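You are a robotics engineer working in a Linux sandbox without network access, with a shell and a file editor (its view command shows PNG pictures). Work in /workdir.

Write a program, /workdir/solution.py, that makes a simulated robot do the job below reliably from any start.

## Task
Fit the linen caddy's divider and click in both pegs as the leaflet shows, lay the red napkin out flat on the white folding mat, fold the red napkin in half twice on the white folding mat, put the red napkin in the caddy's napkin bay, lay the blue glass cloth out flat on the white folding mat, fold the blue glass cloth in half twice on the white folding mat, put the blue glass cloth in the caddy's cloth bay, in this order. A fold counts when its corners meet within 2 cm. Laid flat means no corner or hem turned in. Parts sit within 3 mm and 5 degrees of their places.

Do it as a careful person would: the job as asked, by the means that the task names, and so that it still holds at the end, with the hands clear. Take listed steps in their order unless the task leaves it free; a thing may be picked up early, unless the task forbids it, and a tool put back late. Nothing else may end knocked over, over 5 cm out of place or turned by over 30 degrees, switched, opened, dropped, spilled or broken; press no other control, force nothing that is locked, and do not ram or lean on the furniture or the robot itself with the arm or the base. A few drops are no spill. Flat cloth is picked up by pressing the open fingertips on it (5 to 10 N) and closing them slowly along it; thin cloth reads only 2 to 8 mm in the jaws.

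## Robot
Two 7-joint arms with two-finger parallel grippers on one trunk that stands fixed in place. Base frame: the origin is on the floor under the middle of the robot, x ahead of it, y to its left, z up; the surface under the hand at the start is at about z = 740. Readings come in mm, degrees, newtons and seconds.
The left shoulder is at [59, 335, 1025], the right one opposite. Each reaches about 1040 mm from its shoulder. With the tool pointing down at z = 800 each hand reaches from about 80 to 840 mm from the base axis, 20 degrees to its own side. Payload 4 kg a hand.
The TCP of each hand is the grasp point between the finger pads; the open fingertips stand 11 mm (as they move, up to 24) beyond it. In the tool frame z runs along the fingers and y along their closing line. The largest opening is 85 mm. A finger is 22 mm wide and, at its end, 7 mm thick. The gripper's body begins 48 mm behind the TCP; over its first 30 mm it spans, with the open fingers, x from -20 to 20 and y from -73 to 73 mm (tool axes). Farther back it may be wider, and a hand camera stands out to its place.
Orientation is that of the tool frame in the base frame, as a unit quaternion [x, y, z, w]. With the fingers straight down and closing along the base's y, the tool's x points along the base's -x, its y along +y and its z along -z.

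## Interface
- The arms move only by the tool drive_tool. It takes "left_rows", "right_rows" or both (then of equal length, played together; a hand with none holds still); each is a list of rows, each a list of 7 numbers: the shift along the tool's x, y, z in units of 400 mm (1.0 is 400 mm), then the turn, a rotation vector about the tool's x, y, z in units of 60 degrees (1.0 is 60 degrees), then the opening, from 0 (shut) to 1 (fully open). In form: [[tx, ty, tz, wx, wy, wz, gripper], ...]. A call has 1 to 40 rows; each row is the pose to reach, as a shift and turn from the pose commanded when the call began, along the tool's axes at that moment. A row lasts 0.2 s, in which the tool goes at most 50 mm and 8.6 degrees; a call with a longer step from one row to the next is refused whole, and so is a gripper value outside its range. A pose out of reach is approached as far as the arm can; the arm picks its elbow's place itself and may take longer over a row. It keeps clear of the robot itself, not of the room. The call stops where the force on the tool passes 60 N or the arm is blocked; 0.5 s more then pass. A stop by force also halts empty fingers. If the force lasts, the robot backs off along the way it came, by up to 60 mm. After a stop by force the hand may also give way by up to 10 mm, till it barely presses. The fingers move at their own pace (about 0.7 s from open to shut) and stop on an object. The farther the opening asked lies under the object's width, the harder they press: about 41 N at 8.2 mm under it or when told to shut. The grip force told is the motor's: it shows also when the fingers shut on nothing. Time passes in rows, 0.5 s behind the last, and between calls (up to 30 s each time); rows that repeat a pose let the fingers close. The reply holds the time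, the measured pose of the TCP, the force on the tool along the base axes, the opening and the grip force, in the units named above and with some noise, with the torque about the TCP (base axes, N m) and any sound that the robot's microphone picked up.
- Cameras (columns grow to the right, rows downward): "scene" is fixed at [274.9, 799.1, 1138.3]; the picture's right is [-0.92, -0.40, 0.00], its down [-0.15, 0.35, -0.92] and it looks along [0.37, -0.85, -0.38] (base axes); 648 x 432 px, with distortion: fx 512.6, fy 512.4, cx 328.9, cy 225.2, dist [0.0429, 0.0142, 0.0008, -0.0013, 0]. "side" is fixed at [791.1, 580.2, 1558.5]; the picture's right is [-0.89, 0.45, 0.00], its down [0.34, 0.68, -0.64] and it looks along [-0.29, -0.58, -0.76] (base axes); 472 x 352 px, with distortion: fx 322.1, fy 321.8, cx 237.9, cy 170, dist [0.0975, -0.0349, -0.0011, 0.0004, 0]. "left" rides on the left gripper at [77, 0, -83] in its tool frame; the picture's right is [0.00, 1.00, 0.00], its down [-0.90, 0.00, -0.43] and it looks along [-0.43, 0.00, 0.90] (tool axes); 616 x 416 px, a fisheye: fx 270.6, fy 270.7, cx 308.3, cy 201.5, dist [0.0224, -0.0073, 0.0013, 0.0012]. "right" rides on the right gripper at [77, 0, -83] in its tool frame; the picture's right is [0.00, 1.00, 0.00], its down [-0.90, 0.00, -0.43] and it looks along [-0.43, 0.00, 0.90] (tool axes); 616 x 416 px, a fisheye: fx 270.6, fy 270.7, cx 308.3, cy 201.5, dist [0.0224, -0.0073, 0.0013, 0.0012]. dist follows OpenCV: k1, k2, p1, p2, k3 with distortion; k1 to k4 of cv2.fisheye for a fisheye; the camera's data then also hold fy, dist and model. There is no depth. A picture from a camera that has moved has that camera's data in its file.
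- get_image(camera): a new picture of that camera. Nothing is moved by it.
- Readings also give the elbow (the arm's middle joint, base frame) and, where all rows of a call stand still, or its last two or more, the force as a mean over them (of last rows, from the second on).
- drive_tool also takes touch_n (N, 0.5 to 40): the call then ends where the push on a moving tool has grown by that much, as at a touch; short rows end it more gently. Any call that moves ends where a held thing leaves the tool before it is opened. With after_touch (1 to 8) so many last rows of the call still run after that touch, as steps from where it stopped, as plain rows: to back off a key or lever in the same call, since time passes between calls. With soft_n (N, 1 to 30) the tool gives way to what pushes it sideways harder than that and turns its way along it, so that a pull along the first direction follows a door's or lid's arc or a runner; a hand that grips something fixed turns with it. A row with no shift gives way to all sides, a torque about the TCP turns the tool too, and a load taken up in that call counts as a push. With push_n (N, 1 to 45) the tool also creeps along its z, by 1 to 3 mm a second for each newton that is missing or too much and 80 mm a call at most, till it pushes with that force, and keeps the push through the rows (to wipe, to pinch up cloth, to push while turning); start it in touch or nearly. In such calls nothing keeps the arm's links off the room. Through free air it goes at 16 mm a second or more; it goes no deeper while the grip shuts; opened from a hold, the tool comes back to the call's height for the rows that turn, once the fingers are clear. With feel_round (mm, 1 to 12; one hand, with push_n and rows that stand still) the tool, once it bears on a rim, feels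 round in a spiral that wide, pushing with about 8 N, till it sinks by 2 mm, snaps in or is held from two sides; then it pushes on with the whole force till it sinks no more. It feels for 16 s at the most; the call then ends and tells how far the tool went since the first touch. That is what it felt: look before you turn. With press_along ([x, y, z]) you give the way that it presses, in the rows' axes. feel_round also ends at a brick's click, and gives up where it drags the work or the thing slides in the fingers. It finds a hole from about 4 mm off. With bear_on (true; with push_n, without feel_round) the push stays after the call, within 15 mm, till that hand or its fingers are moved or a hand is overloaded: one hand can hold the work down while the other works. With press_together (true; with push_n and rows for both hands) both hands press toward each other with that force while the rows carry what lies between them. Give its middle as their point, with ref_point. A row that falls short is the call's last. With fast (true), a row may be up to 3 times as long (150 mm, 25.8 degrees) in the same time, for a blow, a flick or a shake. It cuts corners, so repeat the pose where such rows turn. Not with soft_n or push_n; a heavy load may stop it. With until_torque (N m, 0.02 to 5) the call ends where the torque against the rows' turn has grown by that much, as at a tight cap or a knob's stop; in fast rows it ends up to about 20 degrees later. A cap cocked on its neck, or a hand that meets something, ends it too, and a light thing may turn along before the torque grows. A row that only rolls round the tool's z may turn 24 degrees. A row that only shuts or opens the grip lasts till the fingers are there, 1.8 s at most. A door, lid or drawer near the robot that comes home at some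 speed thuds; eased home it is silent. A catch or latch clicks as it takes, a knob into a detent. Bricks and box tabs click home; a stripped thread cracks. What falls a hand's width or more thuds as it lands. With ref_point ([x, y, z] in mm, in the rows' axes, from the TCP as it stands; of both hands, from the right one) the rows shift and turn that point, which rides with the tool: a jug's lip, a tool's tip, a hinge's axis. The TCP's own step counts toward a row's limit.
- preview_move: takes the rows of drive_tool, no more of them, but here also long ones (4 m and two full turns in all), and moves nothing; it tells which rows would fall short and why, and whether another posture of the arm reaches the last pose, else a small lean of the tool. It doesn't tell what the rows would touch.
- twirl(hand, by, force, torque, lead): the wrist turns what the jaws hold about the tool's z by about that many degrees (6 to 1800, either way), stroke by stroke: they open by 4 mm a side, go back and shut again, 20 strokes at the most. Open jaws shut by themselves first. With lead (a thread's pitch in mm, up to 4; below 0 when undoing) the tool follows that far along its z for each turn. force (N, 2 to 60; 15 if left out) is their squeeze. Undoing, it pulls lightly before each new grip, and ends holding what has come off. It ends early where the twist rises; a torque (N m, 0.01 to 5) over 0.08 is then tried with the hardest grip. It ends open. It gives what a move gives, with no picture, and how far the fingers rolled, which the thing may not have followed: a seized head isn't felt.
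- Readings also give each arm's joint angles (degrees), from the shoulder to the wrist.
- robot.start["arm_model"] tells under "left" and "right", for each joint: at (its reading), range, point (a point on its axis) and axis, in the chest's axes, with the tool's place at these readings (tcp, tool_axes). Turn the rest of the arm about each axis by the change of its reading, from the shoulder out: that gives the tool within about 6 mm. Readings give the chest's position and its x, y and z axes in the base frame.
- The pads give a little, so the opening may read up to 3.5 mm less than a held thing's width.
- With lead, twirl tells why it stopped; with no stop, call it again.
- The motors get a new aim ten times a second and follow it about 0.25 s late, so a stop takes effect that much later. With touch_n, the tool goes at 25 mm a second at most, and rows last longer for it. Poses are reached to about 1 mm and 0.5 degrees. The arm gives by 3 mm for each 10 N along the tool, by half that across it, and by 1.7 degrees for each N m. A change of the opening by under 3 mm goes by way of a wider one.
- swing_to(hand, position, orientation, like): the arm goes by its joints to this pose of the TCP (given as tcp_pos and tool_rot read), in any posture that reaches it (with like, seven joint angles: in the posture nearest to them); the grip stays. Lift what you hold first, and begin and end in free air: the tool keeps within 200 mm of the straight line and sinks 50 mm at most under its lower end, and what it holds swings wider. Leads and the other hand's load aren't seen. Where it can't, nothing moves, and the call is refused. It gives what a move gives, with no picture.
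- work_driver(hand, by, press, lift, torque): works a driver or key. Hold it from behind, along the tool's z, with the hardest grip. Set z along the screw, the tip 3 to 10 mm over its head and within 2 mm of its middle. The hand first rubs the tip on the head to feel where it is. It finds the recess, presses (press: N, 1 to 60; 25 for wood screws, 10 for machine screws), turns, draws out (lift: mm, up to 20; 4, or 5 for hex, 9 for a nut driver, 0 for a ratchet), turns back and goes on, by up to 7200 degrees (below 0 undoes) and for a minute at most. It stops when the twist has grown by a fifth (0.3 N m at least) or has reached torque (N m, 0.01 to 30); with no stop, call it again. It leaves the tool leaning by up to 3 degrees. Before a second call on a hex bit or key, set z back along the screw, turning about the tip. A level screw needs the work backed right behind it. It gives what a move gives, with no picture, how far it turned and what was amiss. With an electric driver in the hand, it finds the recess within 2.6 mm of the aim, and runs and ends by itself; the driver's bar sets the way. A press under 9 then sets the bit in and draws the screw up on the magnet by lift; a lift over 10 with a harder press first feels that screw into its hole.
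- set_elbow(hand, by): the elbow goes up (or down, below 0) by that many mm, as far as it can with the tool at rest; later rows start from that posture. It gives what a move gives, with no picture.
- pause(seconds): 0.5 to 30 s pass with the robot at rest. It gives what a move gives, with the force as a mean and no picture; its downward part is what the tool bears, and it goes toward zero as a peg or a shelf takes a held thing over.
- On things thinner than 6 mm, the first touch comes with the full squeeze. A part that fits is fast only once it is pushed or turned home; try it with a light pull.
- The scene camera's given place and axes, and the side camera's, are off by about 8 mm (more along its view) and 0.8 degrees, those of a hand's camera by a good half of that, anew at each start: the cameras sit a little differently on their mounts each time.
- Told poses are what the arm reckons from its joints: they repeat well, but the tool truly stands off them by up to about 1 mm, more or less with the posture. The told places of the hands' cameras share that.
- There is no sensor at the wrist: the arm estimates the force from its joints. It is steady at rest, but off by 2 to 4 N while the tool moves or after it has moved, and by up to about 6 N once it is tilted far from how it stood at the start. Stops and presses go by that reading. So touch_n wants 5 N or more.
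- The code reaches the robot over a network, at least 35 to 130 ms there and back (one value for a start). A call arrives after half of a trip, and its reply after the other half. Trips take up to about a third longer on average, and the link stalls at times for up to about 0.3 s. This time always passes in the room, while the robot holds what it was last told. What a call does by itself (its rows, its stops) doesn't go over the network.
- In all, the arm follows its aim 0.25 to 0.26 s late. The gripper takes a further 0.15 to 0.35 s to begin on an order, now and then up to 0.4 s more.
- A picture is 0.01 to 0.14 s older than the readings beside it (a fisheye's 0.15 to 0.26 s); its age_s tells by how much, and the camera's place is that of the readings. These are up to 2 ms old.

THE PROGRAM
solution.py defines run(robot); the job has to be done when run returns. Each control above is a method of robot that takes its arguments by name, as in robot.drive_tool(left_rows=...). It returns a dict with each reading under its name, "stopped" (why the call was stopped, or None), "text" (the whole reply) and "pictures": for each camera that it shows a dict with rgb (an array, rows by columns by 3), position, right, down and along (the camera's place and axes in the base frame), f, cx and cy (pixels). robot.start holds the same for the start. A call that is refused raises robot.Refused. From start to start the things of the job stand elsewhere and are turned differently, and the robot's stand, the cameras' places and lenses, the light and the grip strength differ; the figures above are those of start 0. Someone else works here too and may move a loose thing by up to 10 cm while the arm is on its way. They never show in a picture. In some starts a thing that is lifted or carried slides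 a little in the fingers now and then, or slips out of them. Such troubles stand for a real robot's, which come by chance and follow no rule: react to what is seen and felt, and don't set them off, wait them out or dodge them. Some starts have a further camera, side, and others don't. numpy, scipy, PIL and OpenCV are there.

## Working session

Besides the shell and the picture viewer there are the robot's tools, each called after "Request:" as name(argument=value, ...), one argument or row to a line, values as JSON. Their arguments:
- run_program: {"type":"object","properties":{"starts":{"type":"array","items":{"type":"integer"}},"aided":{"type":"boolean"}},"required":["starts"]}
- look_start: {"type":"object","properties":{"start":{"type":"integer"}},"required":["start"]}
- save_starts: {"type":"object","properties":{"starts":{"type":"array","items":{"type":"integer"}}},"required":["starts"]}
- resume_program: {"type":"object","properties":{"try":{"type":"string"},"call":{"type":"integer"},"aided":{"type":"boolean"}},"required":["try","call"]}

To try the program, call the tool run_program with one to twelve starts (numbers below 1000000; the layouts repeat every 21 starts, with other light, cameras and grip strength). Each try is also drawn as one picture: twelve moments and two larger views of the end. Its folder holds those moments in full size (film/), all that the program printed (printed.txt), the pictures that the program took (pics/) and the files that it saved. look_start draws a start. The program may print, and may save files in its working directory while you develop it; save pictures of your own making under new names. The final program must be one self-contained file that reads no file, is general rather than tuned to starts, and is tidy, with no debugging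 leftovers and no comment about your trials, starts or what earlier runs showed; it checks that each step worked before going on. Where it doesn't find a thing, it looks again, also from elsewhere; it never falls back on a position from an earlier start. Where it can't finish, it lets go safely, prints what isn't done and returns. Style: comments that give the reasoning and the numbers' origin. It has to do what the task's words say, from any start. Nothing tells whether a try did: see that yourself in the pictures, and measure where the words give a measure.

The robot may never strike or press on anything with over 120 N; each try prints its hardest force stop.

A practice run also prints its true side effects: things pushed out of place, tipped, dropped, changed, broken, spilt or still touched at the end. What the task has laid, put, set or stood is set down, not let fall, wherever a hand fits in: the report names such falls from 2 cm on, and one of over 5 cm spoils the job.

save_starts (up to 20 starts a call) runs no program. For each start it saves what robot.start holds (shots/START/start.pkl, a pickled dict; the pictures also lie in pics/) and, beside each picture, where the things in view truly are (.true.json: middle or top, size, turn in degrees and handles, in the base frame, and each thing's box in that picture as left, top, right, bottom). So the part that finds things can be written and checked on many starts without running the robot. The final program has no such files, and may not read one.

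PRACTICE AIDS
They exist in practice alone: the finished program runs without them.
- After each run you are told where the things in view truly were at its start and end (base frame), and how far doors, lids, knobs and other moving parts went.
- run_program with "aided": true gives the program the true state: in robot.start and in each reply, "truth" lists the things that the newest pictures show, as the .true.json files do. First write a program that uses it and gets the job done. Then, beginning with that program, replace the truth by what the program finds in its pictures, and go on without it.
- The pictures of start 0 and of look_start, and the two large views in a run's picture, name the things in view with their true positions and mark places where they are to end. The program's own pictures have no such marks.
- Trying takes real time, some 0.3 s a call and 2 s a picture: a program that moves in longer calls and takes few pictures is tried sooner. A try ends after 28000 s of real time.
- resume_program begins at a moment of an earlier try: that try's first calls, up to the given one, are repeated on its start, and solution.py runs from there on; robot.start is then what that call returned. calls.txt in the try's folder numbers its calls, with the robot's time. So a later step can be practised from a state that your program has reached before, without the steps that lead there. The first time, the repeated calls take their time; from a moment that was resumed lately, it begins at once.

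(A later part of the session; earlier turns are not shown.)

Request:
run_program(
  starts=[1514,1536,1562,1588,1616,1635,1641,1667,1693,1721,1728,1756],
  aided=true,
)

```text
start 1514: the program ran to its end; ended at 417 s after 175 calls; force stops 0; side effects: none; picture: runs/062_start1514/film.png
truly, at the start (base frame, mm): caddy divider middle [738.0, -37.0, 779.0], turned -89.0 degrees; red marker peg middle [790.0, 111.0, 754.0], turned -141.0 degrees; blue marker peg middle [710.0, 89.0, 754.0], turned 102.0 degrees; red napkin middle [448.0, -328.0, 759.0], its own corners [[470.0, -340.0, 741.0], [373.0, -248.0, 741.0], [367.0, -292.0, 741.0], [442.0, -376.0, 741.0]], 25% lying open; white folding mat top [498.0, -35.0, 742.0], turned 90.0 degrees; caddy's napkin bay top [439.0, 253.0, 744.0], turned 90.0 degrees; blue glass cloth middle [591.0, -462.0, 762.0], its own corners [[521.0, -461.0, 743.0], [561.0, -524.0, 741.0], [643.0, -514.0, 741.0], [577.0, -440.0, 741.0]], 23% lying open; caddy's cloth bay top [635.0, 253.0, 744.0], turned 90.0 degrees; descaler carton middle [439.0, 540.0, 749.0], turned -4.0 degrees; brown mailer right inner wall middle [462.0, 652.0, 741.0], turned to 0.0 degrees (shut 90.0, open 0.0); brown mailer right wall top middle [462.0, 689.0, 741.0], turned to 0.0 degrees (shut 90.0, open 0.0); test strip case middle [564.0, 545.0, 748.0], turned 5.0 degrees; brown mailer right outer wall middle [462.0, 727.0, 741.0], turned to -0.0 degrees (shut 90.0, open 0.0); brown mailer right front ear middle [375.0, 741.0, 741.0], turned to -0.0 degrees (shut 90.0, open 0.0); brown mailer right back ear middle [549.0, 741.0, 741.0], turned to 0.0 degrees (shut 90.0, open 0.0); brown mailer right lid wing middle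 [637.0, 748.0, 741.0], turned to 0.0 degrees (shut 90.0, open 0.0)
truly, at the end (base frame, mm): caddy divider middle [738.0, -37.0, 779.0], turned -89.0 degrees; red marker peg middle [790.0, 111.0, 754.0], turned -141.0 degrees; blue marker peg middle [710.0, 89.0, 754.0], turned 102.0 degrees; red napkin middle [446.0, 220.0, 755.0], its own corners [[502.0, 194.0, 768.0], [437.0, 119.0, 756.0], [441.0, 125.0, 744.0], [492.0, 184.0, 751.0]], 28% lying open; white folding mat top [498.0, -35.0, 742.0], turned 90.0 degrees; caddy's napkin bay top [439.0, 253.0, 744.0], turned 90.0 degrees; blue glass cloth middle [591.0, -462.0, 762.0], its own corners [[521.0, -461.0, 743.0], [561.0, -524.0, 741.0], [643.0, -514.0, 741.0], [577.0, -440.0, 741.0]], 23% lying open; caddy's cloth bay top [635.0, 253.0, 744.0], turned 90.0 degrees; linen caddy middle [537.0, 266.0, 760.0], turned 0.0 degrees; descaler carton middle [439.0, 540.0, 749.0], turned -4.0 degrees; test strip case middle [564.0, 545.0, 748.0], turned 5.0 degrees
truly, parts that move: brown mailer right inner wall turns from 90 (shut) to 0 (open) degrees: 0 at the start, 0 to 0 on the way, 0 at the end; brown mailer right wall top turns from 90 (shut) to 0 (open) degrees: 0 at the start, 0 to 0 on the way, 0 at the end; brown mailer right outer wall turns from 90 (shut) to 0 (open) degrees: -0 at the start, -0 to -0 on the way, -0 at the end; brown mailer right front ear turns from 90 (shut) to 0 (open) degrees: -0 at the start, -0 to -0 on the way, -0 at the end; brown mailer right back ear turns from 90 (shut) to 0 (open) degrees: 0 at the start, 0 to 0 on the way, 0 at the end; brown mailer right lid wing turns from 90 (shut) to 0 (open) degrees: 0 at the start, 0 to 0 on the way, 0 at the end

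start 1536: the program ran to its end; ended at 282 s after 116 calls; force stops 0; side effects: none; picture: runs/062_start1536/film.png
truly, at the start (base frame, mm): caddy divider middle [685.0, -76.0, 779.0], turned -94.0 degrees; red marker peg middle [747.0, -62.0, 754.0], turned 161.0 degrees; blue marker peg middle [669.0, 115.0, 754.0], turned 66.0 degrees; red napkin middle [398.0, -328.0, 759.0], its own corners [[420.0, -340.0, 741.0], [323.0, -248.0, 741.0], [317.0, -292.0, 741.0], [392.0, -376.0, 741.0]], 25% lying open; white folding mat top [448.0, -35.0, 742.0], turned 90.0 degrees; caddy's napkin bay top [389.0, 253.0, 744.0], turned 90.0 degrees; blue glass cloth middle [541.0, -462.0, 762.0], its own corners [[471.0, -461.0, 743.0], [511.0, -524.0, 741.0], [593.0, -514.0, 741.0], [527.0, -440.0, 741.0]], 23% lying open; caddy's cloth bay top [585.0, 253.0, 744.0], turned 90.0 degrees; linen caddy middle [487.0, 266.0, 760.0], turned 0.0 degrees; parts holder middle [668.0, -74.0, 754.0], turned -94.0 degrees; leaflet middle [884.0, -2.0, 873.0], turned -89.0 degrees
truly, at the end (base frame, mm): caddy divider middle [685.0, -76.0, 779.0], turned -94.0 degrees; red marker peg middle [747.0, -62.0, 754.0], turned 161.0 degrees; blue marker peg middle [669.0, 115.0, 754.0], turned 66.0 degrees; red napkin middle [398.0, -328.0, 759.0], its own corners [[420.0, -340.0, 741.0], [321.0, -249.0, 741.0], [317.0, -292.0, 741.0], [392.0, -376.0, 741.0]], 26% lying open; white folding mat top [448.0, -35.0, 742.0], turned 90.0 degrees; caddy's napkin bay top [388.0, 264.0, 744.0], turned 88.0 degrees; blue glass cloth middle [590.0, 276.0, 752.0], its own corners [[676.0, 235.0, 771.0], [659.0, 237.0, 766.0], [665.0, 214.0, 745.0], [676.0, 221.0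, 758.0]], 26% lying open; caddy's cloth bay top [584.0, 257.0, 744.0], turned 88.0 degrees; linen caddy middle [486.0, 273.0, 760.0], turned -2.0 degrees; test strip case middle [514.0, 545.0, 748.0], turned 5.0 degrees; descaler carton middle [389.0, 540.0, 749.0], turned -4.0 degrees
truly, parts that move: brown mailer right inner wall turns from 90 (shut) to 0 (open) degrees: 0 at the start, 0 to 0 on the way, 0 at the end; brown mailer right wall top turns from 90 (shut) to 0 (open) degrees: 0 at the start, 0 to 0 on the way, 0 at the end; brown mailer right outer wall turns from 90 (shut) to 0 (open) degrees: -0 at the start, -0 to -0 on the way, -0 at the end; brown mailer right back ear turns from 90 (shut) to 0 (open) degrees: 0 at the start, 0 to 0 on the way, 0 at the end; brown mailer right lid wing turns from 90 (shut) to 0 (open) degrees: 0 at the start, 0 to 0 on the way, 0 at the end; brown mailer right front ear turns from 90 (shut) to 0 (open) degrees: -0 at the start, -0 to -0 on the way, -0 at the end

start 1562: the program ran to its end; ended at 380 s after 173 calls; force stops 0; side effects: none; picture: runs/062_start1562/film.png
truly, at the start (base frame, mm): caddy divider middle [718.0, -96.0, 779.0], turned -89.0 degrees; red marker peg middle [721.0, -231.0, 754.0], turned 170.0 degrees; blue marker peg middle [798.0, -93.0, 754.0], turned -102.0 degrees; red napkin middle [448.0, -378.0, 759.0], its own corners [[470.0, -390.0, 741.0], [373.0, -298.0, 741.0], [367.0, -342.0, 741.0], [442.0, -426.0, 741.0]], 25% lying open; white folding mat top [498.0, -85.0, 742.0], turned 90.0 degrees; caddy's napkin bay top [439.0, 203.0, 744.0], turned 90.0 degrees; blue glass cloth middle [591.0, -512.0, 762.0], its own corners [[521.0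, -511.0, 743.0], [561.0, -574.0, 741.0], [643.0, -564.0, 741.0], [577.0, -490.0, 741.0]], 23% lying open; caddy's cloth bay top [635.0, 203.0, 744.0], turned 90.0 degrees; linen caddy middle [537.0, 216.0, 760.0], turned 0.0 degrees; parts holder middle [701.0, -97.0, 754.0], turned -89.0 degrees
truly, at the end (base frame, mm): caddy divider middle [718.0, -96.0, 779.0], turned -89.0 degrees; red marker peg middle [721.0, -231.0, 754.0], turned 170.0 degrees; blue marker peg middle [798.0, -93.0, 754.0], turned -102.0 degrees; red napkin middle [525.0, 31.0, 752.0], its own corners [[428.0, -6.0, 742.0], [610.0, -50.0, 743.0], [486.0, 36.0, 743.0], [538.0, 111.0, 764.0]], 26% lying open; white folding mat top [498.0, -85.0, 742.0], turned 90.0 degrees; caddy's napkin bay top [423.0, 53.0, 752.0], turned -161.0 degrees; blue glass cloth middle [591.0, -512.0, 762.0], its own corners [[521.0, -511.0, 743.0], [561.0, -574.0, 741.0], [643.0, -564.0, 741.0], [577.0, -490.0, 741.0]], 23% lying open; caddy's cloth bay top [360.0, 238.0, 748.0], turned -161.0 degrees; descaler carton middle [439.0, 490.0, 749.0], turned -4.0 degrees; brown mailer right inner wall middle [462.0, 602.0, 741.0], turned to 0.0 degrees (shut 90.0, open 0.0); test strip case middle [564.0, 495.0, 748.0], turned 5.0 degrees; brown mailer right wall top middle [462.0, 639.0, 741.0], turned to 0.0 degrees (shut 90.0, open 0.0); brown mailer right outer wall middle [462.0, 677.0, 741.0], turned to -0.0 degrees (shut 90.0, open 0.0); brown mailer right back ear middle [549.0, 691.0, 741.0], turned to 0.0 degrees (shut 90.0, open 0.0); brown mailer right front ear middle [375.0, 691.0, 741.0], turned to -0.0 degrees (shut 90.0, open 0.0); brown mailer right lid wing middle [637.0, 698.0, 741.0], turned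 to 0.0 degrees (shut 90.0, open 0.0)
truly, parts that move: brown mailer right inner wall turns from 90 (shut) to 0 (open) degrees: 0 at the start, 0 to 0 on the way, 0 at the end; brown mailer right wall top turns from 90 (shut) to 0 (open) degrees: 0 at the start, 0 to 0 on the way, 0 at the end; brown mailer right outer wall turns from 90 (shut) to 0 (open) degrees: -0 at the start, -0 to -0 on the way, -0 at the end; brown mailer right back ear turns from 90 (shut) to 0 (open) degrees: 0 at the start, 0 to 0 on the way, 0 at the end; brown mailer right front ear turns from 90 (shut) to 0 (open) degrees: -0 at the start, -0 to -0 on the way, -0 at the end; brown mailer right lid wing turns from 90 (shut) to 0 (open) degrees: 0 at the start, 0 to 0 on the way, 0 at the end

start 1588: the program ran to its end; ended at 341 s after 153 calls; force stops 0; side effects: none; picture: runs/062_start1588/film.png
truly, at the start (base frame, mm): caddy divider middle [687.0, -114.0, 779.0], turned -94.0 degrees; red marker peg middle [701.0, -278.0, 754.0], turned -161.0 degrees; blue marker peg middle [741.0, -220.0, 754.0], turned 173.0 degrees; red napkin middle [398.0, -428.0, 759.0], its own corners [[420.0, -440.0, 741.0], [323.0, -348.0, 741.0], [317.0, -392.0, 741.0], [392.0, -476.0, 741.0]], 25% lying open; white folding mat top [448.0, -135.0, 742.0], turned 90.0 degrees; caddy's napkin bay top [389.0, 153.0, 744.0], turned 90.0 degrees; blue glass cloth middle [541.0, -562.0, 762.0], its own corners [[471.0, -561.0, 743.0], [511.0, -624.0, 741.0], [593.0, -614.0, 741.0], [527.0, -540.0, 741.0]], 23% lying open; caddy's cloth bay top [585.0, 153.0, 744.0], turned 90.0 degrees; parts holder middle [670.0, -112.0, 754.0], turned -94.0 degrees; linen caddy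 middle [487.0, 166.0, 760.0], turned 0.0 degrees; leaflet middle [885.0, -145.0, 873.0], turned -89.0 degrees
truly, at the end (base frame, mm): caddy divider middle [687.0, -114.0, 779.0], turned -94.0 degrees; red marker peg middle [701.0, -278.0, 754.0], turned -161.0 degrees; blue marker peg middle [741.0, -220.0, 754.0], turned 173.0 degrees; red napkin middle [398.0, -428.0, 759.0], its own corners [[420.0, -440.0, 741.0], [321.0, -349.0, 741.0], [317.0, -392.0, 741.0], [392.0, -476.0, 741.0]], 26% lying open; white folding mat top [448.0, -135.0, 742.0], turned 90.0 degrees; caddy's napkin bay top [389.0, 153.0, 744.0], turned 90.0 degrees; blue glass cloth middle [581.0, 154.0, 753.0], its own corners [[663.0, 95.0, 745.0], [646.0, 97.0, 745.0], [617.0, 71.0, 750.0], [628.0, 67.0, 747.0]], 25% lying open; caddy's cloth bay top [585.0, 153.0, 744.0], turned 90.0 degrees; linen caddy middle [487.0, 166.0, 760.0], turned 0.0 degrees; test strip case middle [514.0, 445.0, 748.0], turned 5.0 degrees; descaler carton middle [389.0, 440.0, 749.0], turned -4.0 degrees; parts holder middle [670.0, -112.0, 754.0], turned -94.0 degrees
truly, parts that move: brown mailer right inner wall turns from 90 (shut) to 0 (open) degrees: 0 at the start, 0 to 0 on the way, 0 at the end; brown mailer right wall top turns from 90 (shut) to 0 (open) degrees: 0 at the start, 0 to 0 on the way, 0 at the end; brown mailer right outer wall turns from 90 (shut) to 0 (open) degrees: -0 at the start, -0 to -0 on the way, -0 at the end; brown mailer right back ear turns from 90 (shut) to 0 (open) degrees: 0 at the start, 0 to 0 on the way, 0 at the end; brown mailer right lid wing turns from 90 (shut) to 0 (open) degrees: 0 at the start, 0 to 0 on the way, 0 at the end; brown mailer right front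 ear turns from 90 (shut) to 0 (open) degrees: -0 at the start, -0 to -0 on the way, -0 at the end

start 1616: the program ran to its end; ended at 389 s after 165 calls; force stops 0; side effects: none; picture: runs/062_start1616/film.png
truly, at the start (base frame, mm): caddy divider middle [718.0, -83.0, 779.0], turned -90.0 degrees; red marker peg middle [772.0, -58.0, 754.0], turned -129.0 degrees; blue marker peg middle [729.0, -262.0, 754.0], turned -54.0 degrees; red napkin middle [448.0, -428.0, 759.0], its own corners [[470.0, -440.0, 741.0], [373.0, -348.0, 741.0], [367.0, -392.0, 741.0], [442.0, -476.0, 741.0]], 25% lying open; white folding mat top [498.0, -135.0, 742.0], turned 90.0 degrees; caddy's napkin bay top [439.0, 153.0, 744.0], turned 90.0 degrees; blue glass cloth middle [591.0, -562.0, 762.0], its own corners [[521.0, -561.0, 743.0], [561.0, -624.0, 741.0], [643.0, -614.0, 741.0], [577.0, -540.0, 741.0]], 23% lying open; caddy's cloth bay top [635.0, 153.0, 744.0], turned 90.0 degrees; brown mailer right inner wall middle [462.0, 552.0, 741.0], turned to 0.0 degrees (shut 90.0, open 0.0); descaler carton middle [439.0, 440.0, 749.0], turned -4.0 degrees; test strip case middle [564.0, 445.0, 748.0], turned 5.0 degrees; brown mailer right wall top middle [462.0, 589.0, 741.0], turned to 0.0 degrees (shut 90.0, open 0.0); brown mailer right outer wall middle [462.0, 627.0, 741.0], turned to -0.0 degrees (shut 90.0, open 0.0); brown mailer right back ear middle [549.0, 641.0, 741.0], turned to 0.0 degrees (shut 90.0, open 0.0); brown mailer right front ear middle [375.0, 641.0, 741.0], turned to -0.0 degrees (shut 90.0, open 0.0); brown mailer right lid wing middle [637.0, 648.0, 741.0], turned to 0.0 degrees (shut 90.0, open 0.0)
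truly, at the end (base frame, mm): caddy divider middle [722.0, -83.0, 779.0], turned -92.0 degrees; red marker peg middle [772.0, -58.0, 754.0], turned -129.0 degrees; blue marker peg middle [729.0, -262.0, 754.0], turned -54.0 degrees; red napkin middle [443.0, 157.0, 750.0], its own corners [[509.0, 86.0, 749.0], [507.0, 91.0, 751.0], [505.0, 83.0, 745.0], [513.0, 87.0, 748.0]], 26% lying open; white folding mat top [498.0, -135.0, 742.0], turned 90.0 degrees; caddy's napkin bay top [439.0, 153.0, 744.0], turned 90.0 degrees; blue glass cloth middle [591.0, -562.0, 762.0], its own corners [[521.0, -561.0, 743.0], [561.0, -624.0, 741.0], [643.0, -614.0, 741.0], [577.0, -540.0, 741.0]], 23% lying open; caddy's cloth bay top [635.0, 153.0, 744.0], turned 90.0 degrees; linen caddy middle [537.0, 166.0, 760.0], turned 0.0 degrees; descaler carton middle [439.0, 440.0, 749.0], turned -4.0 degrees; test strip case middle [564.0, 445.0, 748.0], turned 5.0 degrees
truly, parts that move: brown mailer right inner wall turns from 90 (shut) to 0 (open) degrees: 0 at the start, 0 to 0 on the way, 0 at the end; brown mailer right wall top turns from 90 (shut) to 0 (open) degrees: 0 at the start, 0 to 0 on the way, 0 at the end; brown mailer right outer wall turns from 90 (shut) to 0 (open) degrees: -0 at the start, -0 to -0 on the way, -0 at the end; brown mailer right back ear turns from 90 (shut) to 0 (open) degrees: 0 at the start, 0 to 0 on the way, 0 at the end; brown mailer right front ear turns from 90 (shut) to 0 (open) degrees: -0 at the start, -0 to -0 on the way, -0 at the end; brown mailer right lid wing turns from 90 (shut) to 0 (open) degrees: 0 at the start, 0 to 0 on the way, 0 at the end

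start 1635: the program ran to its end; ended at 305 s after 124 calls; force stops 0; side effects: none; picture: runs/062_start1635/film.png
truly, at the start (base frame, mm): caddy divider middle [725.0, -35.0, 779.0], turned -90.0 degrees; red marker peg middle [755.0, -163.0, 754.0], turned 36.0 degrees; blue marker peg middle [746.0, 118.0, 754.0], turned -7.0 degrees; red napkin middle [448.0, -328.0, 759.0], its own corners [[470.0, -340.0, 741.0], [372.0, -248.0, 741.0], [367.0, -292.0, 741.0], [442.0, -377.0, 741.0]], 25% lying open; white folding mat top [497.0, -35.0, 742.0], turned 90.0 degrees; caddy's napkin bay top [439.0, 253.0, 744.0], turned 90.0 degrees; blue glass cloth middle [591.0, -462.0, 762.0], its own corners [[521.0, -461.0, 743.0], [560.0, -524.0, 741.0], [642.0, -514.0, 741.0], [577.0, -440.0, 741.0]], 23% lying open; caddy's cloth bay top [635.0, 253.0, 744.0], turned 90.0 degrees; linen caddy middle [537.0, 265.0, 760.0], turned 0.0 degrees
truly, at the end (base frame, mm): caddy divider middle [725.0, -35.0, 779.0], turned -90.0 degrees; red marker peg middle [755.0, -163.0, 754.0], turned 36.0 degrees; blue marker peg middle [746.0, 118.0, 754.0], turned -7.0 degrees; red napkin middle [448.0, -328.0, 759.0], its own corners [[470.0, -340.0, 741.0], [372.0, -248.0, 741.0], [367.0, -292.0, 741.0], [442.0, -377.0, 741.0]], 25% lying open; white folding mat top [497.0, -35.0, 742.0], turned 90.0 degrees; caddy's napkin bay top [439.0, 256.0, 744.0], turned 89.0 degrees; blue glass cloth middle [633.0, 262.0, 752.0], its own corners [[704.0, 183.0, 748.0], [699.0, 201.0, 753.0], [718.0, 209.0, 748.0], [697.0, 198.0, 756.0]], 26% lying open; caddy's cloth bay top [635.0, 254.0, 744.0], turned 89.0 degrees; linen caddy middle [537.0, 267.0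, 760.0], turned -1.0 degrees; leaflet middle [919.0, 144.0, 873.0], turned -87.0 degrees; test strip case middle [564.0, 545.0, 748.0], turned 5.0 degrees; descaler carton middle [439.0, 540.0, 749.0], turned -4.0 degrees; parts holder middle [708.0, -35.0, 754.0], turned -90.0 degrees
truly, parts that move: brown mailer right inner wall turns from 90 (shut) to 0 (open) degrees: 0 at the start, 0 to 0 on the way, 0 at the end; brown mailer right wall top turns from 90 (shut) to 0 (open) degrees: 0 at the start, 0 to 0 on the way, 0 at the end; brown mailer right outer wall turns from 90 (shut) to 0 (open) degrees: -0 at the start, -0 to -0 on the way, -0 at the end; brown mailer right back ear turns from 90 (shut) to 0 (open) degrees: 0 at the start, 0 to 0 on the way, 0 at the end; brown mailer right front ear turns from 90 (shut) to 0 (open) degrees: -0 at the start, -0 to -0 on the way, -0 at the end; brown mailer right lid wing turns from 90 (shut) to 0 (open) degrees: 0 at the start, 0 to 0 on the way, 0 at the end

start 1641: the program ran to its end; ended at 405 s after 176 calls; force stops 0; side effects: none; picture: runs/062_start1641/film.png
truly, at the start (base frame, mm): caddy divider middle [685.0, -76.0, 779.0], turned -94.0 degrees; red marker peg middle [747.0, -62.0, 754.0], turned 161.0 degrees; blue marker peg middle [669.0, 115.0, 754.0], turned 66.0 degrees; red napkin middle [398.0, -328.0, 759.0], its own corners [[420.0, -340.0, 741.0], [323.0, -248.0, 741.0], [317.0, -292.0, 741.0], [392.0, -376.0, 741.0]], 25% lying open; white folding mat top [448.0, -35.0, 742.0], turned 90.0 degrees; caddy's napkin bay top [389.0, 253.0, 744.0], turned 90.0 degrees; blue glass cloth middle [541.0, -462.0, 762.0], its own corners [[471.0, -461.0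, 743.0], [511.0, -524.0, 741.0], [593.0, -514.0, 741.0], [527.0, -440.0, 741.0]], 23% lying open; caddy's cloth bay top [585.0, 253.0, 744.0], turned 90.0 degrees; linen caddy middle [487.0, 266.0, 760.0], turned 0.0 degrees; parts holder middle [668.0, -74.0, 754.0], turned -94.0 degrees; leaflet middle [884.0, -2.0, 873.0], turned -89.0 degrees
truly, at the end (base frame, mm): caddy divider middle [685.0, -76.0, 779.0], turned -94.0 degrees; red marker peg middle [747.0, -62.0, 754.0], turned 161.0 degrees; blue marker peg middle [669.0, 115.0, 754.0], turned 66.0 degrees; red napkin middle [397.0, 209.0, 757.0], its own corners [[441.0, 173.0, 774.0], [445.0, 183.0, 767.0], [385.0, 107.0, 757.0], [371.0, 101.0, 743.0]], 30% lying open; white folding mat top [448.0, -35.0, 742.0], turned 90.0 degrees; caddy's napkin bay top [389.0, 253.0, 744.0], turned 90.0 degrees; blue glass cloth middle [541.0, -462.0, 762.0], its own corners [[471.0, -461.0, 743.0], [511.0, -524.0, 741.0], [593.0, -514.0, 741.0], [527.0, -440.0, 741.0]], 23% lying open; caddy's cloth bay top [585.0, 253.0, 744.0], turned 90.0 degrees; linen caddy middle [487.0, 266.0, 760.0], turned 0.0 degrees; descaler carton middle [389.0, 540.0, 749.0], turned -4.0 degrees; test strip case middle [514.0, 545.0, 748.0], turned 5.0 degrees
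truly, parts that move: brown mailer right inner wall turns from 90 (shut) to 0 (open) degrees: 0 at the start, 0 to 0 on the way, 0 at the end; brown mailer right wall top turns from 90 (shut) to 0 (open) degrees: 0 at the start, 0 to 0 on the way, 0 at the end; brown mailer right outer wall turns from 90 (shut) to 0 (open) degrees: -0 at the start, -0 to -0 on the way, -0 at the end; brown mailer right back ear turns from 90 (shut) to 0 (open) degrees: 0 at the start, 0 to 0 on the way, 0 at the end; brown mailer right lid wing turns from 90 (shut) to 0 (open) degrees: 0 at the start, 0 to 0 on the way, 0 at the end; brown mailer right front ear turns from 90 (shut) to 0 (open) degrees: -0 at the start, -0 to -0 on the way, -0 at the end

start 1667: the program ran to its end; ended at 342 s after 167 calls; force stops 0; side effects: none; picture: runs/062_start1667/film.png
truly, at the start (base frame, mm): caddy divider middle [718.0, -96.0, 779.0], turned -89.0 degrees; red marker peg middle [721.0, -231.0, 754.0], turned 170.0 degrees; blue marker peg middle [798.0, -93.0, 754.0], turned -102.0 degrees; red napkin middle [448.0, -378.0, 759.0], its own corners [[470.0, -390.0, 741.0], [373.0, -298.0, 741.0], [367.0, -342.0, 741.0], [442.0, -426.0, 741.0]], 25% lying open; white folding mat top [498.0, -85.0, 742.0], turned 90.0 degrees; caddy's napkin bay top [439.0, 203.0, 744.0], turned 90.0 degrees; blue glass cloth middle [591.0, -512.0, 762.0], its own corners [[521.0, -511.0, 743.0], [561.0, -574.0, 741.0], [643.0, -564.0, 741.0], [577.0, -490.0, 741.0]], 23% lying open; caddy's cloth bay top [635.0, 203.0, 744.0], turned 90.0 degrees; linen caddy middle [537.0, 216.0, 760.0], turned 0.0 degrees
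truly, at the end (base frame, mm): caddy divider middle [718.0, -96.0, 779.0], turned -89.0 degrees; red marker peg middle [721.0, -231.0, 754.0], turned 170.0 degrees; blue marker peg middle [798.0, -93.0, 754.0], turned -102.0 degrees; red napkin middle [492.0, -353.0, 751.0], its own corners [[408.0, -400.0, 745.0], [604.0, -343.0, 744.0], [405.0, -280.0, 743.0], [345.0, -407.0, 753.0]], 44% lying open; white folding mat top [498.0, -85.0, 742.0], turned 90.0 degrees; caddy's napkin bay top [447.0, 208.0, 744.0], turned 90.0 degrees; blue glass cloth middle [641.0, 217.0, 751.0], its own corners [[730.0, 164.0, 758.0], [705.0, 154.0, 746.0], [720.0, 149.0, 745.0], [671.0, 126.0, 745.0]], 28% lying open; caddy's cloth bay top [643.0, 208.0, 744.0], turned 90.0 degrees; linen caddy middle [545.0, 221.0, 760.0], turned 0.0 degrees; test strip case middle [564.0, 495.0, 748.0], turned 5.0 degrees; descaler carton middle [439.0, 490.0, 749.0], turned -4.0 degrees
truly, parts that move: brown mailer right inner wall turns from 90 (shut) to 0 (open) degrees: 0 at the start, 0 to 0 on the way, 0 at the end; brown mailer right wall top turns from 90 (shut) to 0 (open) degrees: 0 at the start, 0 to 0 on the way, 0 at the end; brown mailer right outer wall turns from 90 (shut) to 0 (open) degrees: -0 at the start, -0 to -0 on the way, -0 at the end; brown mailer right back ear turns from 90 (shut) to 0 (open) degrees: 0 at the start, 0 to 0 on the way, 0 at the end; brown mailer right front ear turns from 90 (shut) to 0 (open) degrees: -0 at the start, -0 to -0 on the way, -0 at the end; brown mailer right lid wing turns from 90 (shut) to 0 (open) degrees: 0 at the start, 0 to 0 on the way, 0 at the end

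start 1693: the program ran to its end; ended at 295 s after 127 calls; force stops 0; side effects: none; picture: runs/062_start1693/film.png
truly, at the start (base frame, mm): caddy divider middle [687.0, -114.0, 779.0], turned -94.0 degrees; red marker peg middle [701.0, -278.0, 754.0], turned -161.0 degrees; blue marker peg middle [741.0, -220.0, 754.0], turned 173.0 degrees; red napkin middle [398.0, -428.0, 759.0], its own corners [[420.0, -440.0, 741.0], [323.0, -348.0, 741.0], [317.0, -392.0, 741.0], [392.0, -476.0, 741.0]], 25% lying open; white folding mat top [448.0, -135.0, 742.0], turned 90.0 degrees; caddy's napkin bay top [389.0, 153.0, 744.0], turned 90.0 degrees; blue glass cloth middle [541.0, -562.0, 762.0], its own corners [[471.0, -561.0, 743.0], [511.0, -624.0, 741.0], [593.0, -614.0, 741.0], [527.0, -540.0, 741.0]], 23% lying open; caddy's cloth bay top [585.0, 153.0, 744.0], turned 90.0 degrees; linen caddy middle [487.0, 166.0, 760.0], turned 0.0 degrees; parts holder middle [670.0, -112.0, 754.0], turned -94.0 degrees
truly, at the end (base frame, mm): caddy divider middle [687.0, -114.0, 779.0], turned -94.0 degrees; red marker peg middle [701.0, -278.0, 754.0], turned -161.0 degrees; blue marker peg middle [741.0, -220.0, 754.0], turned 173.0 degrees; red napkin middle [397.0, 135.0, 754.0], its own corners [[467.0, 89.0, 764.0], [453.0, 96.0, 753.0], [401.0, 63.0, 790.0], [364.0, 40.0, 767.0]], 28% lying open; white folding mat top [448.0, -135.0, 742.0], turned 90.0 degrees; caddy's napkin bay top [389.0, 153.0, 744.0], turned 90.0 degrees; blue glass cloth middle [541.0, -562.0, 762.0], its own corners [[471.0, -561.0, 743.0], [511.0, -624.0, 741.0], [593.0, -614.0, 741.0], [527.0, -540.0, 741.0]], 23% lying open; caddy's cloth bay top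 [585.0, 153.0, 744.0], turned 90.0 degrees; linen caddy middle [487.0, 166.0, 760.0], turned 0.0 degrees; descaler carton middle [389.0, 440.0, 749.0], turned -4.0 degrees; test strip case middle [514.0, 445.0, 748.0], turned 5.0 degrees
truly, parts that move: brown mailer right inner wall turns from 90 (shut) to 0 (open) degrees: 0 at the start, 0 to 0 on the way, 0 at the end; brown mailer right wall top turns from 90 (shut) to 0 (open) degrees: 0 at the start, 0 to 0 on the way, 0 at the end; brown mailer right outer wall turns from 90 (shut) to 0 (open) degrees: -0 at the start, -0 to -0 on the way, -0 at the end; brown mailer right back ear turns from 90 (shut) to 0 (open) degrees: 0 at the start, 0 to 0 on the way, 0 at the end; brown mailer right lid wing turns from 90 (shut) to 0 (open) degrees: 0 at the start, 0 to 0 on the way, 0 at the end; brown mailer right front ear turns from 90 (shut) to 0 (open) degrees: -0 at the start, -0 to -0 on the way, -0 at the end

start 1721: the program ran to its end; ended at 346 s after 152 calls; force stops 0; side effects: none; picture: runs/062_start1721/film.png
truly, at the start (base frame, mm): caddy divider middle [718.0, -83.0, 779.0], turned -90.0 degrees; red marker peg middle [772.0, -58.0, 754.0], turned -129.0 degrees; blue marker peg middle [729.0, -262.0, 754.0], turned -54.0 degrees; red napkin middle [448.0, -428.0, 759.0], its own corners [[470.0, -440.0, 741.0], [373.0, -348.0, 741.0], [367.0, -392.0, 741.0], [442.0, -476.0, 741.0]], 25% lying open; white folding mat top [498.0, -135.0, 742.0], turned 90.0 degrees; caddy's napkin bay top [439.0, 153.0, 744.0], turned 90.0 degrees; blue glass cloth middle [591.0, -562.0, 762.0], its own corners [[521.0, -561.0, 743.0], [561.0, -624.0, 741.0], [643.0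, -614.0, 741.0], [577.0, -540.0, 741.0]], 23% lying open; caddy's cloth bay top [635.0, 153.0, 744.0], turned 90.0 degrees; linen caddy middle [537.0, 166.0, 760.0], turned 0.0 degrees; parts holder middle [701.0, -83.0, 754.0], turned -90.0 degrees
truly, at the end (base frame, mm): caddy divider middle [718.0, -83.0, 779.0], turned -90.0 degrees; red marker peg middle [772.0, -58.0, 754.0], turned -129.0 degrees; blue marker peg middle [729.0, -262.0, 754.0], turned -54.0 degrees; red napkin middle [449.0, -428.0, 759.0], its own corners [[470.0, -440.0, 741.0], [372.0, -348.0, 741.0], [367.0, -392.0, 741.0], [442.0, -476.0, 741.0]], 26% lying open; white folding mat top [498.0, -135.0, 742.0], turned 90.0 degrees; caddy's napkin bay top [435.0, 189.0, 744.0], turned 89.0 degrees; blue glass cloth middle [566.0, -170.0, 751.0], its own corners [[535.0, -71.0, 745.0], [503.0, -89.0, 743.0], [601.0, -359.0, 745.0], [493.0, -167.0, 754.0]], 37% lying open; caddy's cloth bay top [631.0, 185.0, 744.0], turned 89.0 degrees; brown mailer right inner wall middle [462.0, 552.0, 741.0], turned to 0.0 degrees (shut 90.0, open 0.0); brown mailer right wall top middle [462.0, 589.0, 741.0], turned to 0.0 degrees (shut 90.0, open 0.0); descaler carton middle [439.0, 440.0, 749.0], turned -4.0 degrees; brown mailer right outer wall middle [462.0, 627.0, 741.0], turned to -0.0 degrees (shut 90.0, open 0.0); test strip case middle [564.0, 445.0, 748.0], turned 5.0 degrees; brown mailer right back ear middle [549.0, 641.0, 741.0], turned to 0.0 degrees (shut 90.0, open 0.0); brown mailer right front ear middle [375.0, 641.0, 741.0], turned to -0.0 degrees (shut 90.0, open 0.0); brown mailer right lid wing middle [637.0, 648.0, 741.0], turned to 0.0 degrees (shut 90.0, open 0.0)
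truly, parts that move: brown mailer right inner wall turns from 90 (shut) to 0 (open) degrees: 0 at the start, 0 to 0 on the way, 0 at the end; brown mailer right wall top turns from 90 (shut) to 0 (open) degrees: 0 at the start, 0 to 0 on the way, 0 at the end; brown mailer right outer wall turns from 90 (shut) to 0 (open) degrees: -0 at the start, -0 to -0 on the way, -0 at the end; brown mailer right back ear turns from 90 (shut) to 0 (open) degrees: 0 at the start, 0 to 0 on the way, 0 at the end; brown mailer right front ear turns from 90 (shut) to 0 (open) degrees: -0 at the start, -0 to -0 on the way, -0 at the end; brown mailer right lid wing turns from 90 (shut) to 0 (open) degrees: 0 at the start, 0 to 0 on the way, 0 at the end

start 1728: the program ran to its end; ended at 290 s after 129 calls; force stops 0; side effects: none; picture: runs/062_start1728/film.png
truly, at the start (base frame, mm): caddy divider middle [720.0, -19.0, 779.0], turned -89.0 degrees; red marker peg middle [789.0, 12.0, 754.0], turned 161.0 degrees; blue marker peg middle [796.0, -65.0, 754.0], turned -132.0 degrees; red napkin middle [448.0, -328.0, 759.0], its own corners [[470.0, -340.0, 741.0], [373.0, -248.0, 741.0], [367.0, -292.0, 741.0], [442.0, -376.0, 741.0]], 25% lying open; white folding mat top [498.0, -35.0, 742.0], turned 90.0 degrees; caddy's napkin bay top [439.0, 253.0, 744.0], turned 90.0 degrees; blue glass cloth middle [591.0, -462.0, 762.0], its own corners [[521.0, -461.0, 743.0], [561.0, -524.0, 741.0], [643.0, -514.0, 741.0], [577.0, -440.0, 741.0]], 23% lying open; caddy's cloth bay top [635.0, 253.0, 744.0], turned 90.0 degrees; linen caddy middle [537.0, 266.0, 760.0], turned 0.0 degrees; parts holder middle [703.0, -19.0, 754.0], turned -89.0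 degrees
truly, at the end (base frame, mm): caddy divider middle [720.0, -19.0, 779.0], turned -89.0 degrees; red marker peg middle [789.0, 12.0, 754.0], turned 161.0 degrees; blue marker peg middle [796.0, -65.0, 754.0], turned -132.0 degrees; red napkin middle [439.0, 269.0, 753.0], its own corners [[497.0, 183.0, 747.0], [495.0, 190.0, 758.0], [490.0, 211.0, 747.0], [510.0, 210.0, 745.0]], 24% lying open; white folding mat top [498.0, -35.0, 742.0], turned 90.0 degrees; caddy's napkin bay top [439.0, 253.0, 744.0], turned 90.0 degrees; blue glass cloth middle [591.0, -462.0, 762.0], its own corners [[521.0, -461.0, 743.0], [561.0, -524.0, 741.0], [643.0, -514.0, 741.0], [577.0, -440.0, 741.0]], 23% lying open; caddy's cloth bay top [635.0, 253.0, 744.0], turned 90.0 degrees; linen caddy middle [537.0, 266.0, 760.0], turned 0.0 degrees; descaler carton middle [439.0, 540.0, 749.0], turned -4.0 degrees; test strip case middle [564.0, 545.0, 748.0], turned 5.0 degrees
truly, parts that move: brown mailer right inner wall turns from 90 (shut) to 0 (open) degrees: 0 at the start, 0 to 0 on the way, 0 at the end; brown mailer right wall top turns from 90 (shut) to 0 (open) degrees: 0 at the start, 0 to 0 on the way, 0 at the end; brown mailer right outer wall turns from 90 (shut) to 0 (open) degrees: -0 at the start, -0 to -0 on the way, -0 at the end; brown mailer right back ear turns from 90 (shut) to 0 (open) degrees: 0 at the start, 0 to 0 on the way, 0 at the end; brown mailer right front ear turns from 90 (shut) to 0 (open) degrees: -0 at the start, -0 to -0 on the way, -0 at the end

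start 1756: the program ran to its end; ended at 355 s after 148 calls; force stops 0; side effects: none; picture: runs/062_start1756/film.png
truly, at the start (base frame, mm): caddy divider middle [687.0, -114.0, 779.0], turned -94.0 degrees; red marker peg middle [701.0, -278.0, 754.0], turned -161.0 degrees; blue marker peg middle [741.0, -220.0, 754.0], turned 173.0 degrees; red napkin middle [398.0, -428.0, 759.0], its own corners [[420.0, -440.0, 741.0], [323.0, -348.0, 741.0], [317.0, -392.0, 741.0], [392.0, -476.0, 741.0]], 25% lying open; white folding mat top [448.0, -135.0, 742.0], turned 90.0 degrees; caddy's napkin bay top [389.0, 153.0, 744.0], turned 90.0 degrees; blue glass cloth middle [541.0, -562.0, 762.0], its own corners [[471.0, -561.0, 743.0], [511.0, -624.0, 741.0], [593.0, -614.0, 741.0], [527.0, -540.0, 741.0]], 23% lying open; caddy's cloth bay top [585.0, 153.0, 744.0], turned 90.0 degrees; linen caddy middle [487.0, 166.0, 760.0], turned 0.0 degrees; parts holder middle [670.0, -112.0, 754.0], turned -94.0 degrees
truly, at the end (base frame, mm): caddy divider middle [687.0, -114.0, 779.0], turned -94.0 degrees; red marker peg middle [701.0, -278.0, 754.0], turned -161.0 degrees; blue marker peg middle [741.0, -220.0, 754.0], turned 173.0 degrees; red napkin middle [398.0, -428.0, 759.0], its own corners [[420.0, -440.0, 741.0], [321.0, -349.0, 741.0], [317.0, -392.0, 741.0], [392.0, -476.0, 741.0]], 26% lying open; white folding mat top [448.0, -135.0, 742.0], turned 90.0 degrees; caddy's napkin bay top [389.0, 156.0, 744.0], turned 89.0 degrees; blue glass cloth middle [575.0, 131.0, 752.0], its own corners [[515.0, 100.0, 793.0], [641.0, 94.0, 747.0], [673.0, 87.0, 746.0], [503.0, 99.0, 765.0]], 32% lying open; caddy's cloth bay top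 [585.0, 154.0, 744.0], turned 89.0 degrees; linen caddy middle [487.0, 167.0, 760.0], turned -1.0 degrees; test strip case middle [514.0, 445.0, 748.0], turned 5.0 degrees; descaler carton middle [389.0, 440.0, 749.0], turned -4.0 degrees; parts holder middle [670.0, -112.0, 754.0], turned -94.0 degrees
truly, parts that move: brown mailer right inner wall turns from 90 (shut) to 0 (open) degrees: 0 at the start, 0 to 0 on the way, 0 at the end; brown mailer right wall top turns from 90 (shut) to 0 (open) degrees: 0 at the start, 0 to 0 on the way, 0 at the end; brown mailer right outer wall turns from 90 (shut) to 0 (open) degrees: -0 at the start, -0 to -0 on the way, -0 at the end; brown mailer right back ear turns from 90 (shut) to 0 (open) degrees: 0 at the start, 0 to 0 on the way, 0 at the end; brown mailer right lid wing turns from 90 (shut) to 0 (open) degrees: 0 at the start, 0 to 0 on the way, 0 at the end; brown mailer right front ear turns from 90 (shut) to 0 (open) degrees: -0 at the start, -0 to -0 on the way, -0 at the end
```

```bash
cd /workdir; for d in runs/062*; do echo "== $d"; grep -E "^(red|blue) V|FLAT|unsheared|  once|  U t|TWICE|regripped|STOWED|in bay|SETBACK|Laying|edge ahead|^\[[0-9]" $d/log.txt | cut -c1-150; done
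```

```text
== runs/062_start1514
red V 0 hold 62 brush 25 unshear 0
Laying out the red cloth: the arms would not reach.
  FLAT t321 [[166, -149, 1], [153, 147, 7], [-142, 152, 1], [-130, -140, 1]] top 11 d [296, 295, 292, 296, 430, 403] open 0.97
[1.7, 2.0]
  once t353 [[-34, -118, 6], [-73, 135, 1], [-68, 148, 1], [-63, -131, 19]] top 32 d [256, 13, 279, 34, 268, 266] open 0.41
  U t361 [[28, -128, 41], [43, -137, 28], [44, -126, 25], [33, -170, 28]] top 170 d [21, 11, 45, 44, 22, 34] open 0.09
  TWICE t368 [[26, -81, 9], [62, -69, 7], [62, -74, 1], [36, -93, 13]] top 37 d [38, 7, 34, 16, 37, 35] open 0.27
edge ahead of front tuck 24
  regripped 2.0 t400 [[26, -79, 12], [62, -70, 7], [62, -74, 1], [39, -83, 20]] top 32 d [37, 7, 31, 15, 37, 29] open 0.24
  STOWED t416 [[6, 230, 26], [-59, 155, 14], [-55, 161, 2], [-4, 220, 9]] top 44 d [99, 14, 78, 22, 95, 85] open 0.28
in bay [ -89. -135.] [114.  74.]
== runs/062_start1536
blue V 1 hold 62 brush 25 unshear 0
  FLAT t191 [[131, -173, 7], [-136, -169, 14], [-140, 129, 2], [141, 140, 2]] top 14 d [267, 298, 281, 313, 405, 415] open 0.96
[2.1, 2.4]
  once t229 [[-48, -160, 6], [-41, -149, 19], [-65, 145, 5], [-66, 152, 1]] top 39 d [18, 295, 8, 312, 305, 302] open 0.44
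  U t237 [[55, -173, 38], [14, -183, 41], [36, -135, 22], [40, -140, 24]] top 170 d [42, 56, 6, 38, 45, 53] open 0.1
  TWICE t250 [[76, -51, 10], [52, -54, 21], [60, -63, 1], [76, -58, 1]] top 51 d [26, 23, 16, 11, 21, 31] open 0.27
edge ahead of front tuck 27
  regripped 8.1 t267 [[76, -50, 10], [54, -49, 18], [60, -63, 1], [76, -58, 1]] top 49 d [23, 22, 16, 12, 22, 29] open 0.23
  STOWED t282 [[227, 270, 29], [210, 272, 24], [216, 249, 3], [227, 256, 16]] top 46 d [17, 31, 18, 19, 35, 24] open 0.26
in bay [-76. -63.] [97. 95.]
== runs/062_start1562
red V 2 hold 62 brush 25 unshear 1
Laying out the red cloth: the arms would not reach.
Laying out the red cloth: the arms would not reach.
Laying out the red cloth: it slid from the fingers.
SETBACK the red cloth won't lie flat
== runs/062_start1588
blue V 0 hold 68 brush 25 unshear 1
  FLAT t241 [[-134, -156, 1], [144, -156, 3], [147, 151, 1], [-133, 154, 1]] top 7 d [278, 307, 280, 310, 416, 415] open 1.0
[2.0, 2.0]
  once t279 [[-65, -155, 1], [-55, -148, 1], [-57, 145, 1], [-67, 149, 1]] top 32 d [12, 293, 10, 304, 300, 297] open 0.45
  U t288 [[58, -136, 27], [42, -136, 27], [34, -136, 21], [45, -135, 18]] top 161 d [16, 10, 11, 15, 24, 9] open 0.1
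  TWICE t294 [[57, -96, 1], [38, -81, 1], [54, -73, 5], [72, -74, 1]] top 31 d [24, 18, 18, 26, 23, 34] open 0.28
edge ahead of front tuck 21
  regripped 2.8 t326 [[59, -84, 1], [38, -81, 1], [54, -73, 4], [72, -74, 1]] top 30 d [21, 18, 18, 16, 12, 34] open 0.25
  STOWED t341 [[215, 229, 3], [198, 231, 3], [169, 205, 8], [180, 201, 5]] top 30 d [17, 39, 12, 44, 52, 35] open 0.25
in bay [-75. -86.] [78. 81.]
== runs/062_start1616
red V 1 hold 62 brush 25 unshear 0
Laying out the red cloth: it slid from the fingers.
  FLAT t290 [[-140, -144, 1], [154, -137, 10], [175, 126, 3], [-114, 147, 1]] top 12 d [294, 263, 289, 292, 414, 390] open 0.94
[1.6, 1.9]
  once t333 [[-72, -147, 1], [-71, -134, 1], [-79, 108, 5], [-64, 134, 1]] top 32 d [13, 242, 30, 281, 255, 268] open 0.44
  U t341 [[51, -146, 20], [37, -145, 20], [27, -147, 11], [32, -100, 27]] top 167 d [14, 13, 49, 50, 25, 45] open 0.09
  TWICE t355 [[47, -93, 1], [37, -89, 1], [25, -96, 3], [44, -78, 3]] top 30 d [10, 14, 26, 15, 22, 13] open 0.25
edge ahead of front tuck 22
  regripped 5.1 t372 [[45, -97, 1], [36, -94, 1], [21, -100, 3], [43, -80, 3]] top 34 d [9, 16, 29, 17, 24, 15] open 0.21
  STOWED t388 [[13, 222, 7], [11, 227, 9], [9, 219, 3], [17, 223, 6]] top 26 d [5, 10, 9, 4, 6, 7] open 0.26
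in bay [-73. -76.] [85. 83.]
== runs/062_start1635
blue V 2 hold 68 brush 25 unshear 0
  FLAT t194 [[-129, 177, 1], [142, 156, 17], [139, -145, 3], [-141, -136, 3]] top 17 d [272, 301, 280, 313, 418, 406] open 1.0
[2.5, 4.5]
  once t238 [[-66, 152, 3], [-61, 147, 1], [-52, -155, 1], [-60, -149, 5]] top 34 d [7, 302, 10, 301, 307, 296] open 0.44
  U t246 [[33, -110, 18], [35, -130, 30], [53, -121, 32], [31, -150, 18]] top 163 d [23, 20, 38, 40, 26, 23] open 0.11
  TWICE t259 [[55, -76, 2], [50, -71, 7], [73, -60, 1], [49, -86, 11]] top 40 d [8, 26, 36, 14, 24, 15] open 0.25
edge ahead of front tuck 27
  regripped 3.2 t290 [[55, -75, 3], [47, -68, 12], [71, -59, 1], [44, -74, 14]] top 54 d [13, 27, 33, 15, 22, 7] open 0.22
  STOWED t305 [[206, 218, 6], [201, 236, 11], [220, 244, 6], [199, 233, 14]] top 37 d [19, 21, 25, 18, 29, 4] open 0.26
in bay [-77. -71.] [83. 81.]
== runs/062_start1641
red V 0 hold 56 brush 0 unshear 1
Laying out the red cloth: it slid from the fingers.
  FLAT t300 [[-138, -127, 1], [154, -127, 14], [166, 153, 15], [-123, 162, 1]] top 15 d [292, 280, 289, 289, 413, 400] open 0.99
  unsheared t310 [[-135, -128, 1], [157, -127, 14], [163, 153, 16], [-123, 164, 1]] top 16 d [292, 280, 286, 292, 409, 404] open 0.98
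[1.6, 1.6]
  once t357 [[-70, -146, 1], [-66, -135, 1], [-61, 140, 1], [-68, 143, 12]] top 33 d [11, 275, 13, 289, 286, 278] open 0.45
  U t365 [[44, -159, 29], [34, -151, 36], [25, -155, 37], [50, -126, 33]] top 174 d [14, 9, 38, 33, 21, 29] open 0.09
  TWICE t371 [[39, -90, 1], [32, -79, 4], [27, -64, 12], [43, -80, 2]] top 24 d [13, 17, 24, 10, 30, 11] open 0.27
edge ahead of front tuck 26
  regripped 1.6 t388 [[39, -91, 1], [32, -80, 4], [26, -65, 12], [43, -80, 2]] top 25 d [13, 18, 24, 11, 31, 11] open 0.25
  STOWED t405 [[-4, 207, 32], [0, 217, 25], [-60, 141, 15], [-74, 135, 1]] top 46 d [12, 97, 20, 105, 88, 113] open 0.3
in bay [ -86. -150.] [122.  72.]
== runs/062_start1667
blue V 1 hold 56 brush 0 unshear 1
  FLAT t249 [[177, -136, 9], [148, 129, 1], [-151, 124, 1], [-134, -153, 2]] top 12 d [266, 299, 277, 311, 418, 398] open 1.0
[2.1, 2.1]
  once t289 [[-67, -143, 4], [-62, 120, 3], [-71, 148, 1], [-87, -123, 3]] top 33 d [263, 29, 271, 28, 291, 244] open 0.49
  U t297 [[61, -148, 43], [27, -138, 34], [46, -136, 25], [30, -167, 16]] top 177 d [36, 21, 36, 45, 26, 34] open 0.09
  TWICE t310 [[70, -66, 8], [39, -85, 2], [49, -87, 1], [8, -108, 2]] top 27 d [36, 10, 46, 75, 30, 38] open 0.3
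edge ahead of front tuck 24
  regripped 4.0 t327 [[69, -67, 9], [39, -85, 2], [49, -87, 1], [11, -103, 2]] top 36 d [35, 10, 41, 68, 29, 33] open 0.26
  STOWED t341 [[233, 251, 16], [208, 241, 4], [223, 236, 3], [174, 213, 3]] top 42 d [29, 15, 54, 71, 22, 44] open 0.28
in bay [-78. -77.] [100.  95.]
== runs/062_start1693
red V 2 hold 62 brush 0 unshear 0
  FLAT t200 [[-139, -158, 8], [153, -155, 11], [162, 144, 4], [-127, 132, 22]] top 22 d [292, 299, 289, 290, 426, 401] open 0.99
[2.0, 2.0]
  once t232 [[-74, -141, 7], [-71, -135, 1], [-40, 161, 1], [-56, 128, 22]] top 35 d [9, 297, 42, 270, 303, 264] open 0.43
  U t241 [[54, -150, 24], [43, -138, 31], [40, -134, 28], [28, -99, 38]] top 173 d [17, 5, 38, 58, 21, 42] open 0.11
  TWICE t253 [[45, -100, 5], [39, -83, 1], [42, -82, 1], [9, -69, 0]] top 41 d [18, 3, 35, 47, 18, 33] open 0.23
edge ahead of front tuck 25
  regripped 2.7 t278 [[47, -83, 5], [39, -71, 2], [39, -79, 1], [6, -66, 1]] top 36 d [14, 8, 35, 44, 9, 33] open 0.2
  STOWED t294 [[19, 225, 22], [5, 232, 11], [-47, 199, 48], [-84, 176, 25]] top 48 d [19, 71, 49, 114, 75, 106] open 0.28
in bay [ -87. -120.] [101.  84.]
== runs/062_start1721
blue V 0 hold 62 brush 0 unshear 0
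Laying out the blue cloth: the arms would not reach.
Laying out the blue cloth: the fingers missed the cloth.
SETBACK the blue cloth won't lie flat
== runs/062_start1728
red V 1 hold 62 brush 0 unshear 1
  FLAT t189 [[-146, 153, 2], [153, 153, 1], [159, -145, 1], [-141, -143, 1]] top 6 d [299, 298, 300, 296, 426, 417] open 1.0
  unsheared t199 [[-141, 151, 2], [157, 153, 1], [155, -142, 1], [-143, -144, 1]] top 7 d [298, 295, 298, 295, 416, 422] open 0.98
[1.7, 2.0]
  once t236 [[-71, 145, 2], [-68, 104, 0], [-64, -128, 2], [-73, -143, 1]] top 34 d [41, 232, 17, 288, 273, 247] open 0.44
  U t244 [[50, -137, 27], [34, -147, 17], [22, -151, 24], [35, -142, 24]] top 170 d [21, 14, 15, 16, 31, 8] open 0.09
  TWICE t256 [[53, -79, 1], [43, -94, 11], [33, -77, 3], [45, -89, 2]] top 32 d [20, 21, 17, 12, 20, 10] open 0.25
edge ahead of front tuck 12
  regripped 2.8 t274 [[53, -79, 1], [42, -96, 11], [31, -80, 4], [49, -84, 1]] top 48 d [22, 20, 18, 6, 22, 17] open 0.21
  STOWED t289 [[0, 218, 5], [-2, 225, 16], [-7, 246, 5], [13, 245, 3]] top 46 d [13, 24, 20, 30, 28, 28] open 0.24
in bay [-78. -76.] [75. 95.]
== runs/062_start1756
blue V 2 hold 62 brush 0 unshear 1
  FLAT t248 [[-133, 182, 4], [-154, -92, 1], [154, -123, 1], [166, 145, 2]] top 9 d [274, 309, 268, 301, 418, 398] open 0.99
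  unsheared t258 [[-128, 180, 5], [-156, -91, 1], [146, -122, 1], [170, 144, 1]] top 11 d [272, 303, 267, 300, 407, 401] open 0.96
[2.1, 2.4]
  once t293 [[-68, 143, 15], [-64, -118, 3], [-78, -141, 1], [-68, 125, 7]] top 34 d [261, 27, 266, 19, 284, 243] open 0.46
  U t301 [[54, -126, 28], [20, -138, 33], [59, -154, 25], [44, -138, 30]] top 175 d [36, 42, 22, 15, 28, 24] open 0.1
  TWICE t314 [[60, -82, 1], [17, -91, 11], [58, -95, 5], [40, -92, 7]] top 29 d [45, 41, 18, 23, 13, 23] open 0.28
edge ahead of front tuck 25
  regripped 8.4 t340 [[60, -82, 1], [24, -84, 12], [59, -93, 5], [40, -92, 8]] top 33 d [37, 36, 19, 23, 11, 18] open 0.27
  STOWED t354 [[68, 235, 51], [194, 229, 5], [226, 222, 4], [56, 234, 23]] top 51 d [134, 32, 171, 30, 165, 139] open 0.32
in bay [-113.  -99.] [88. 90.]
```

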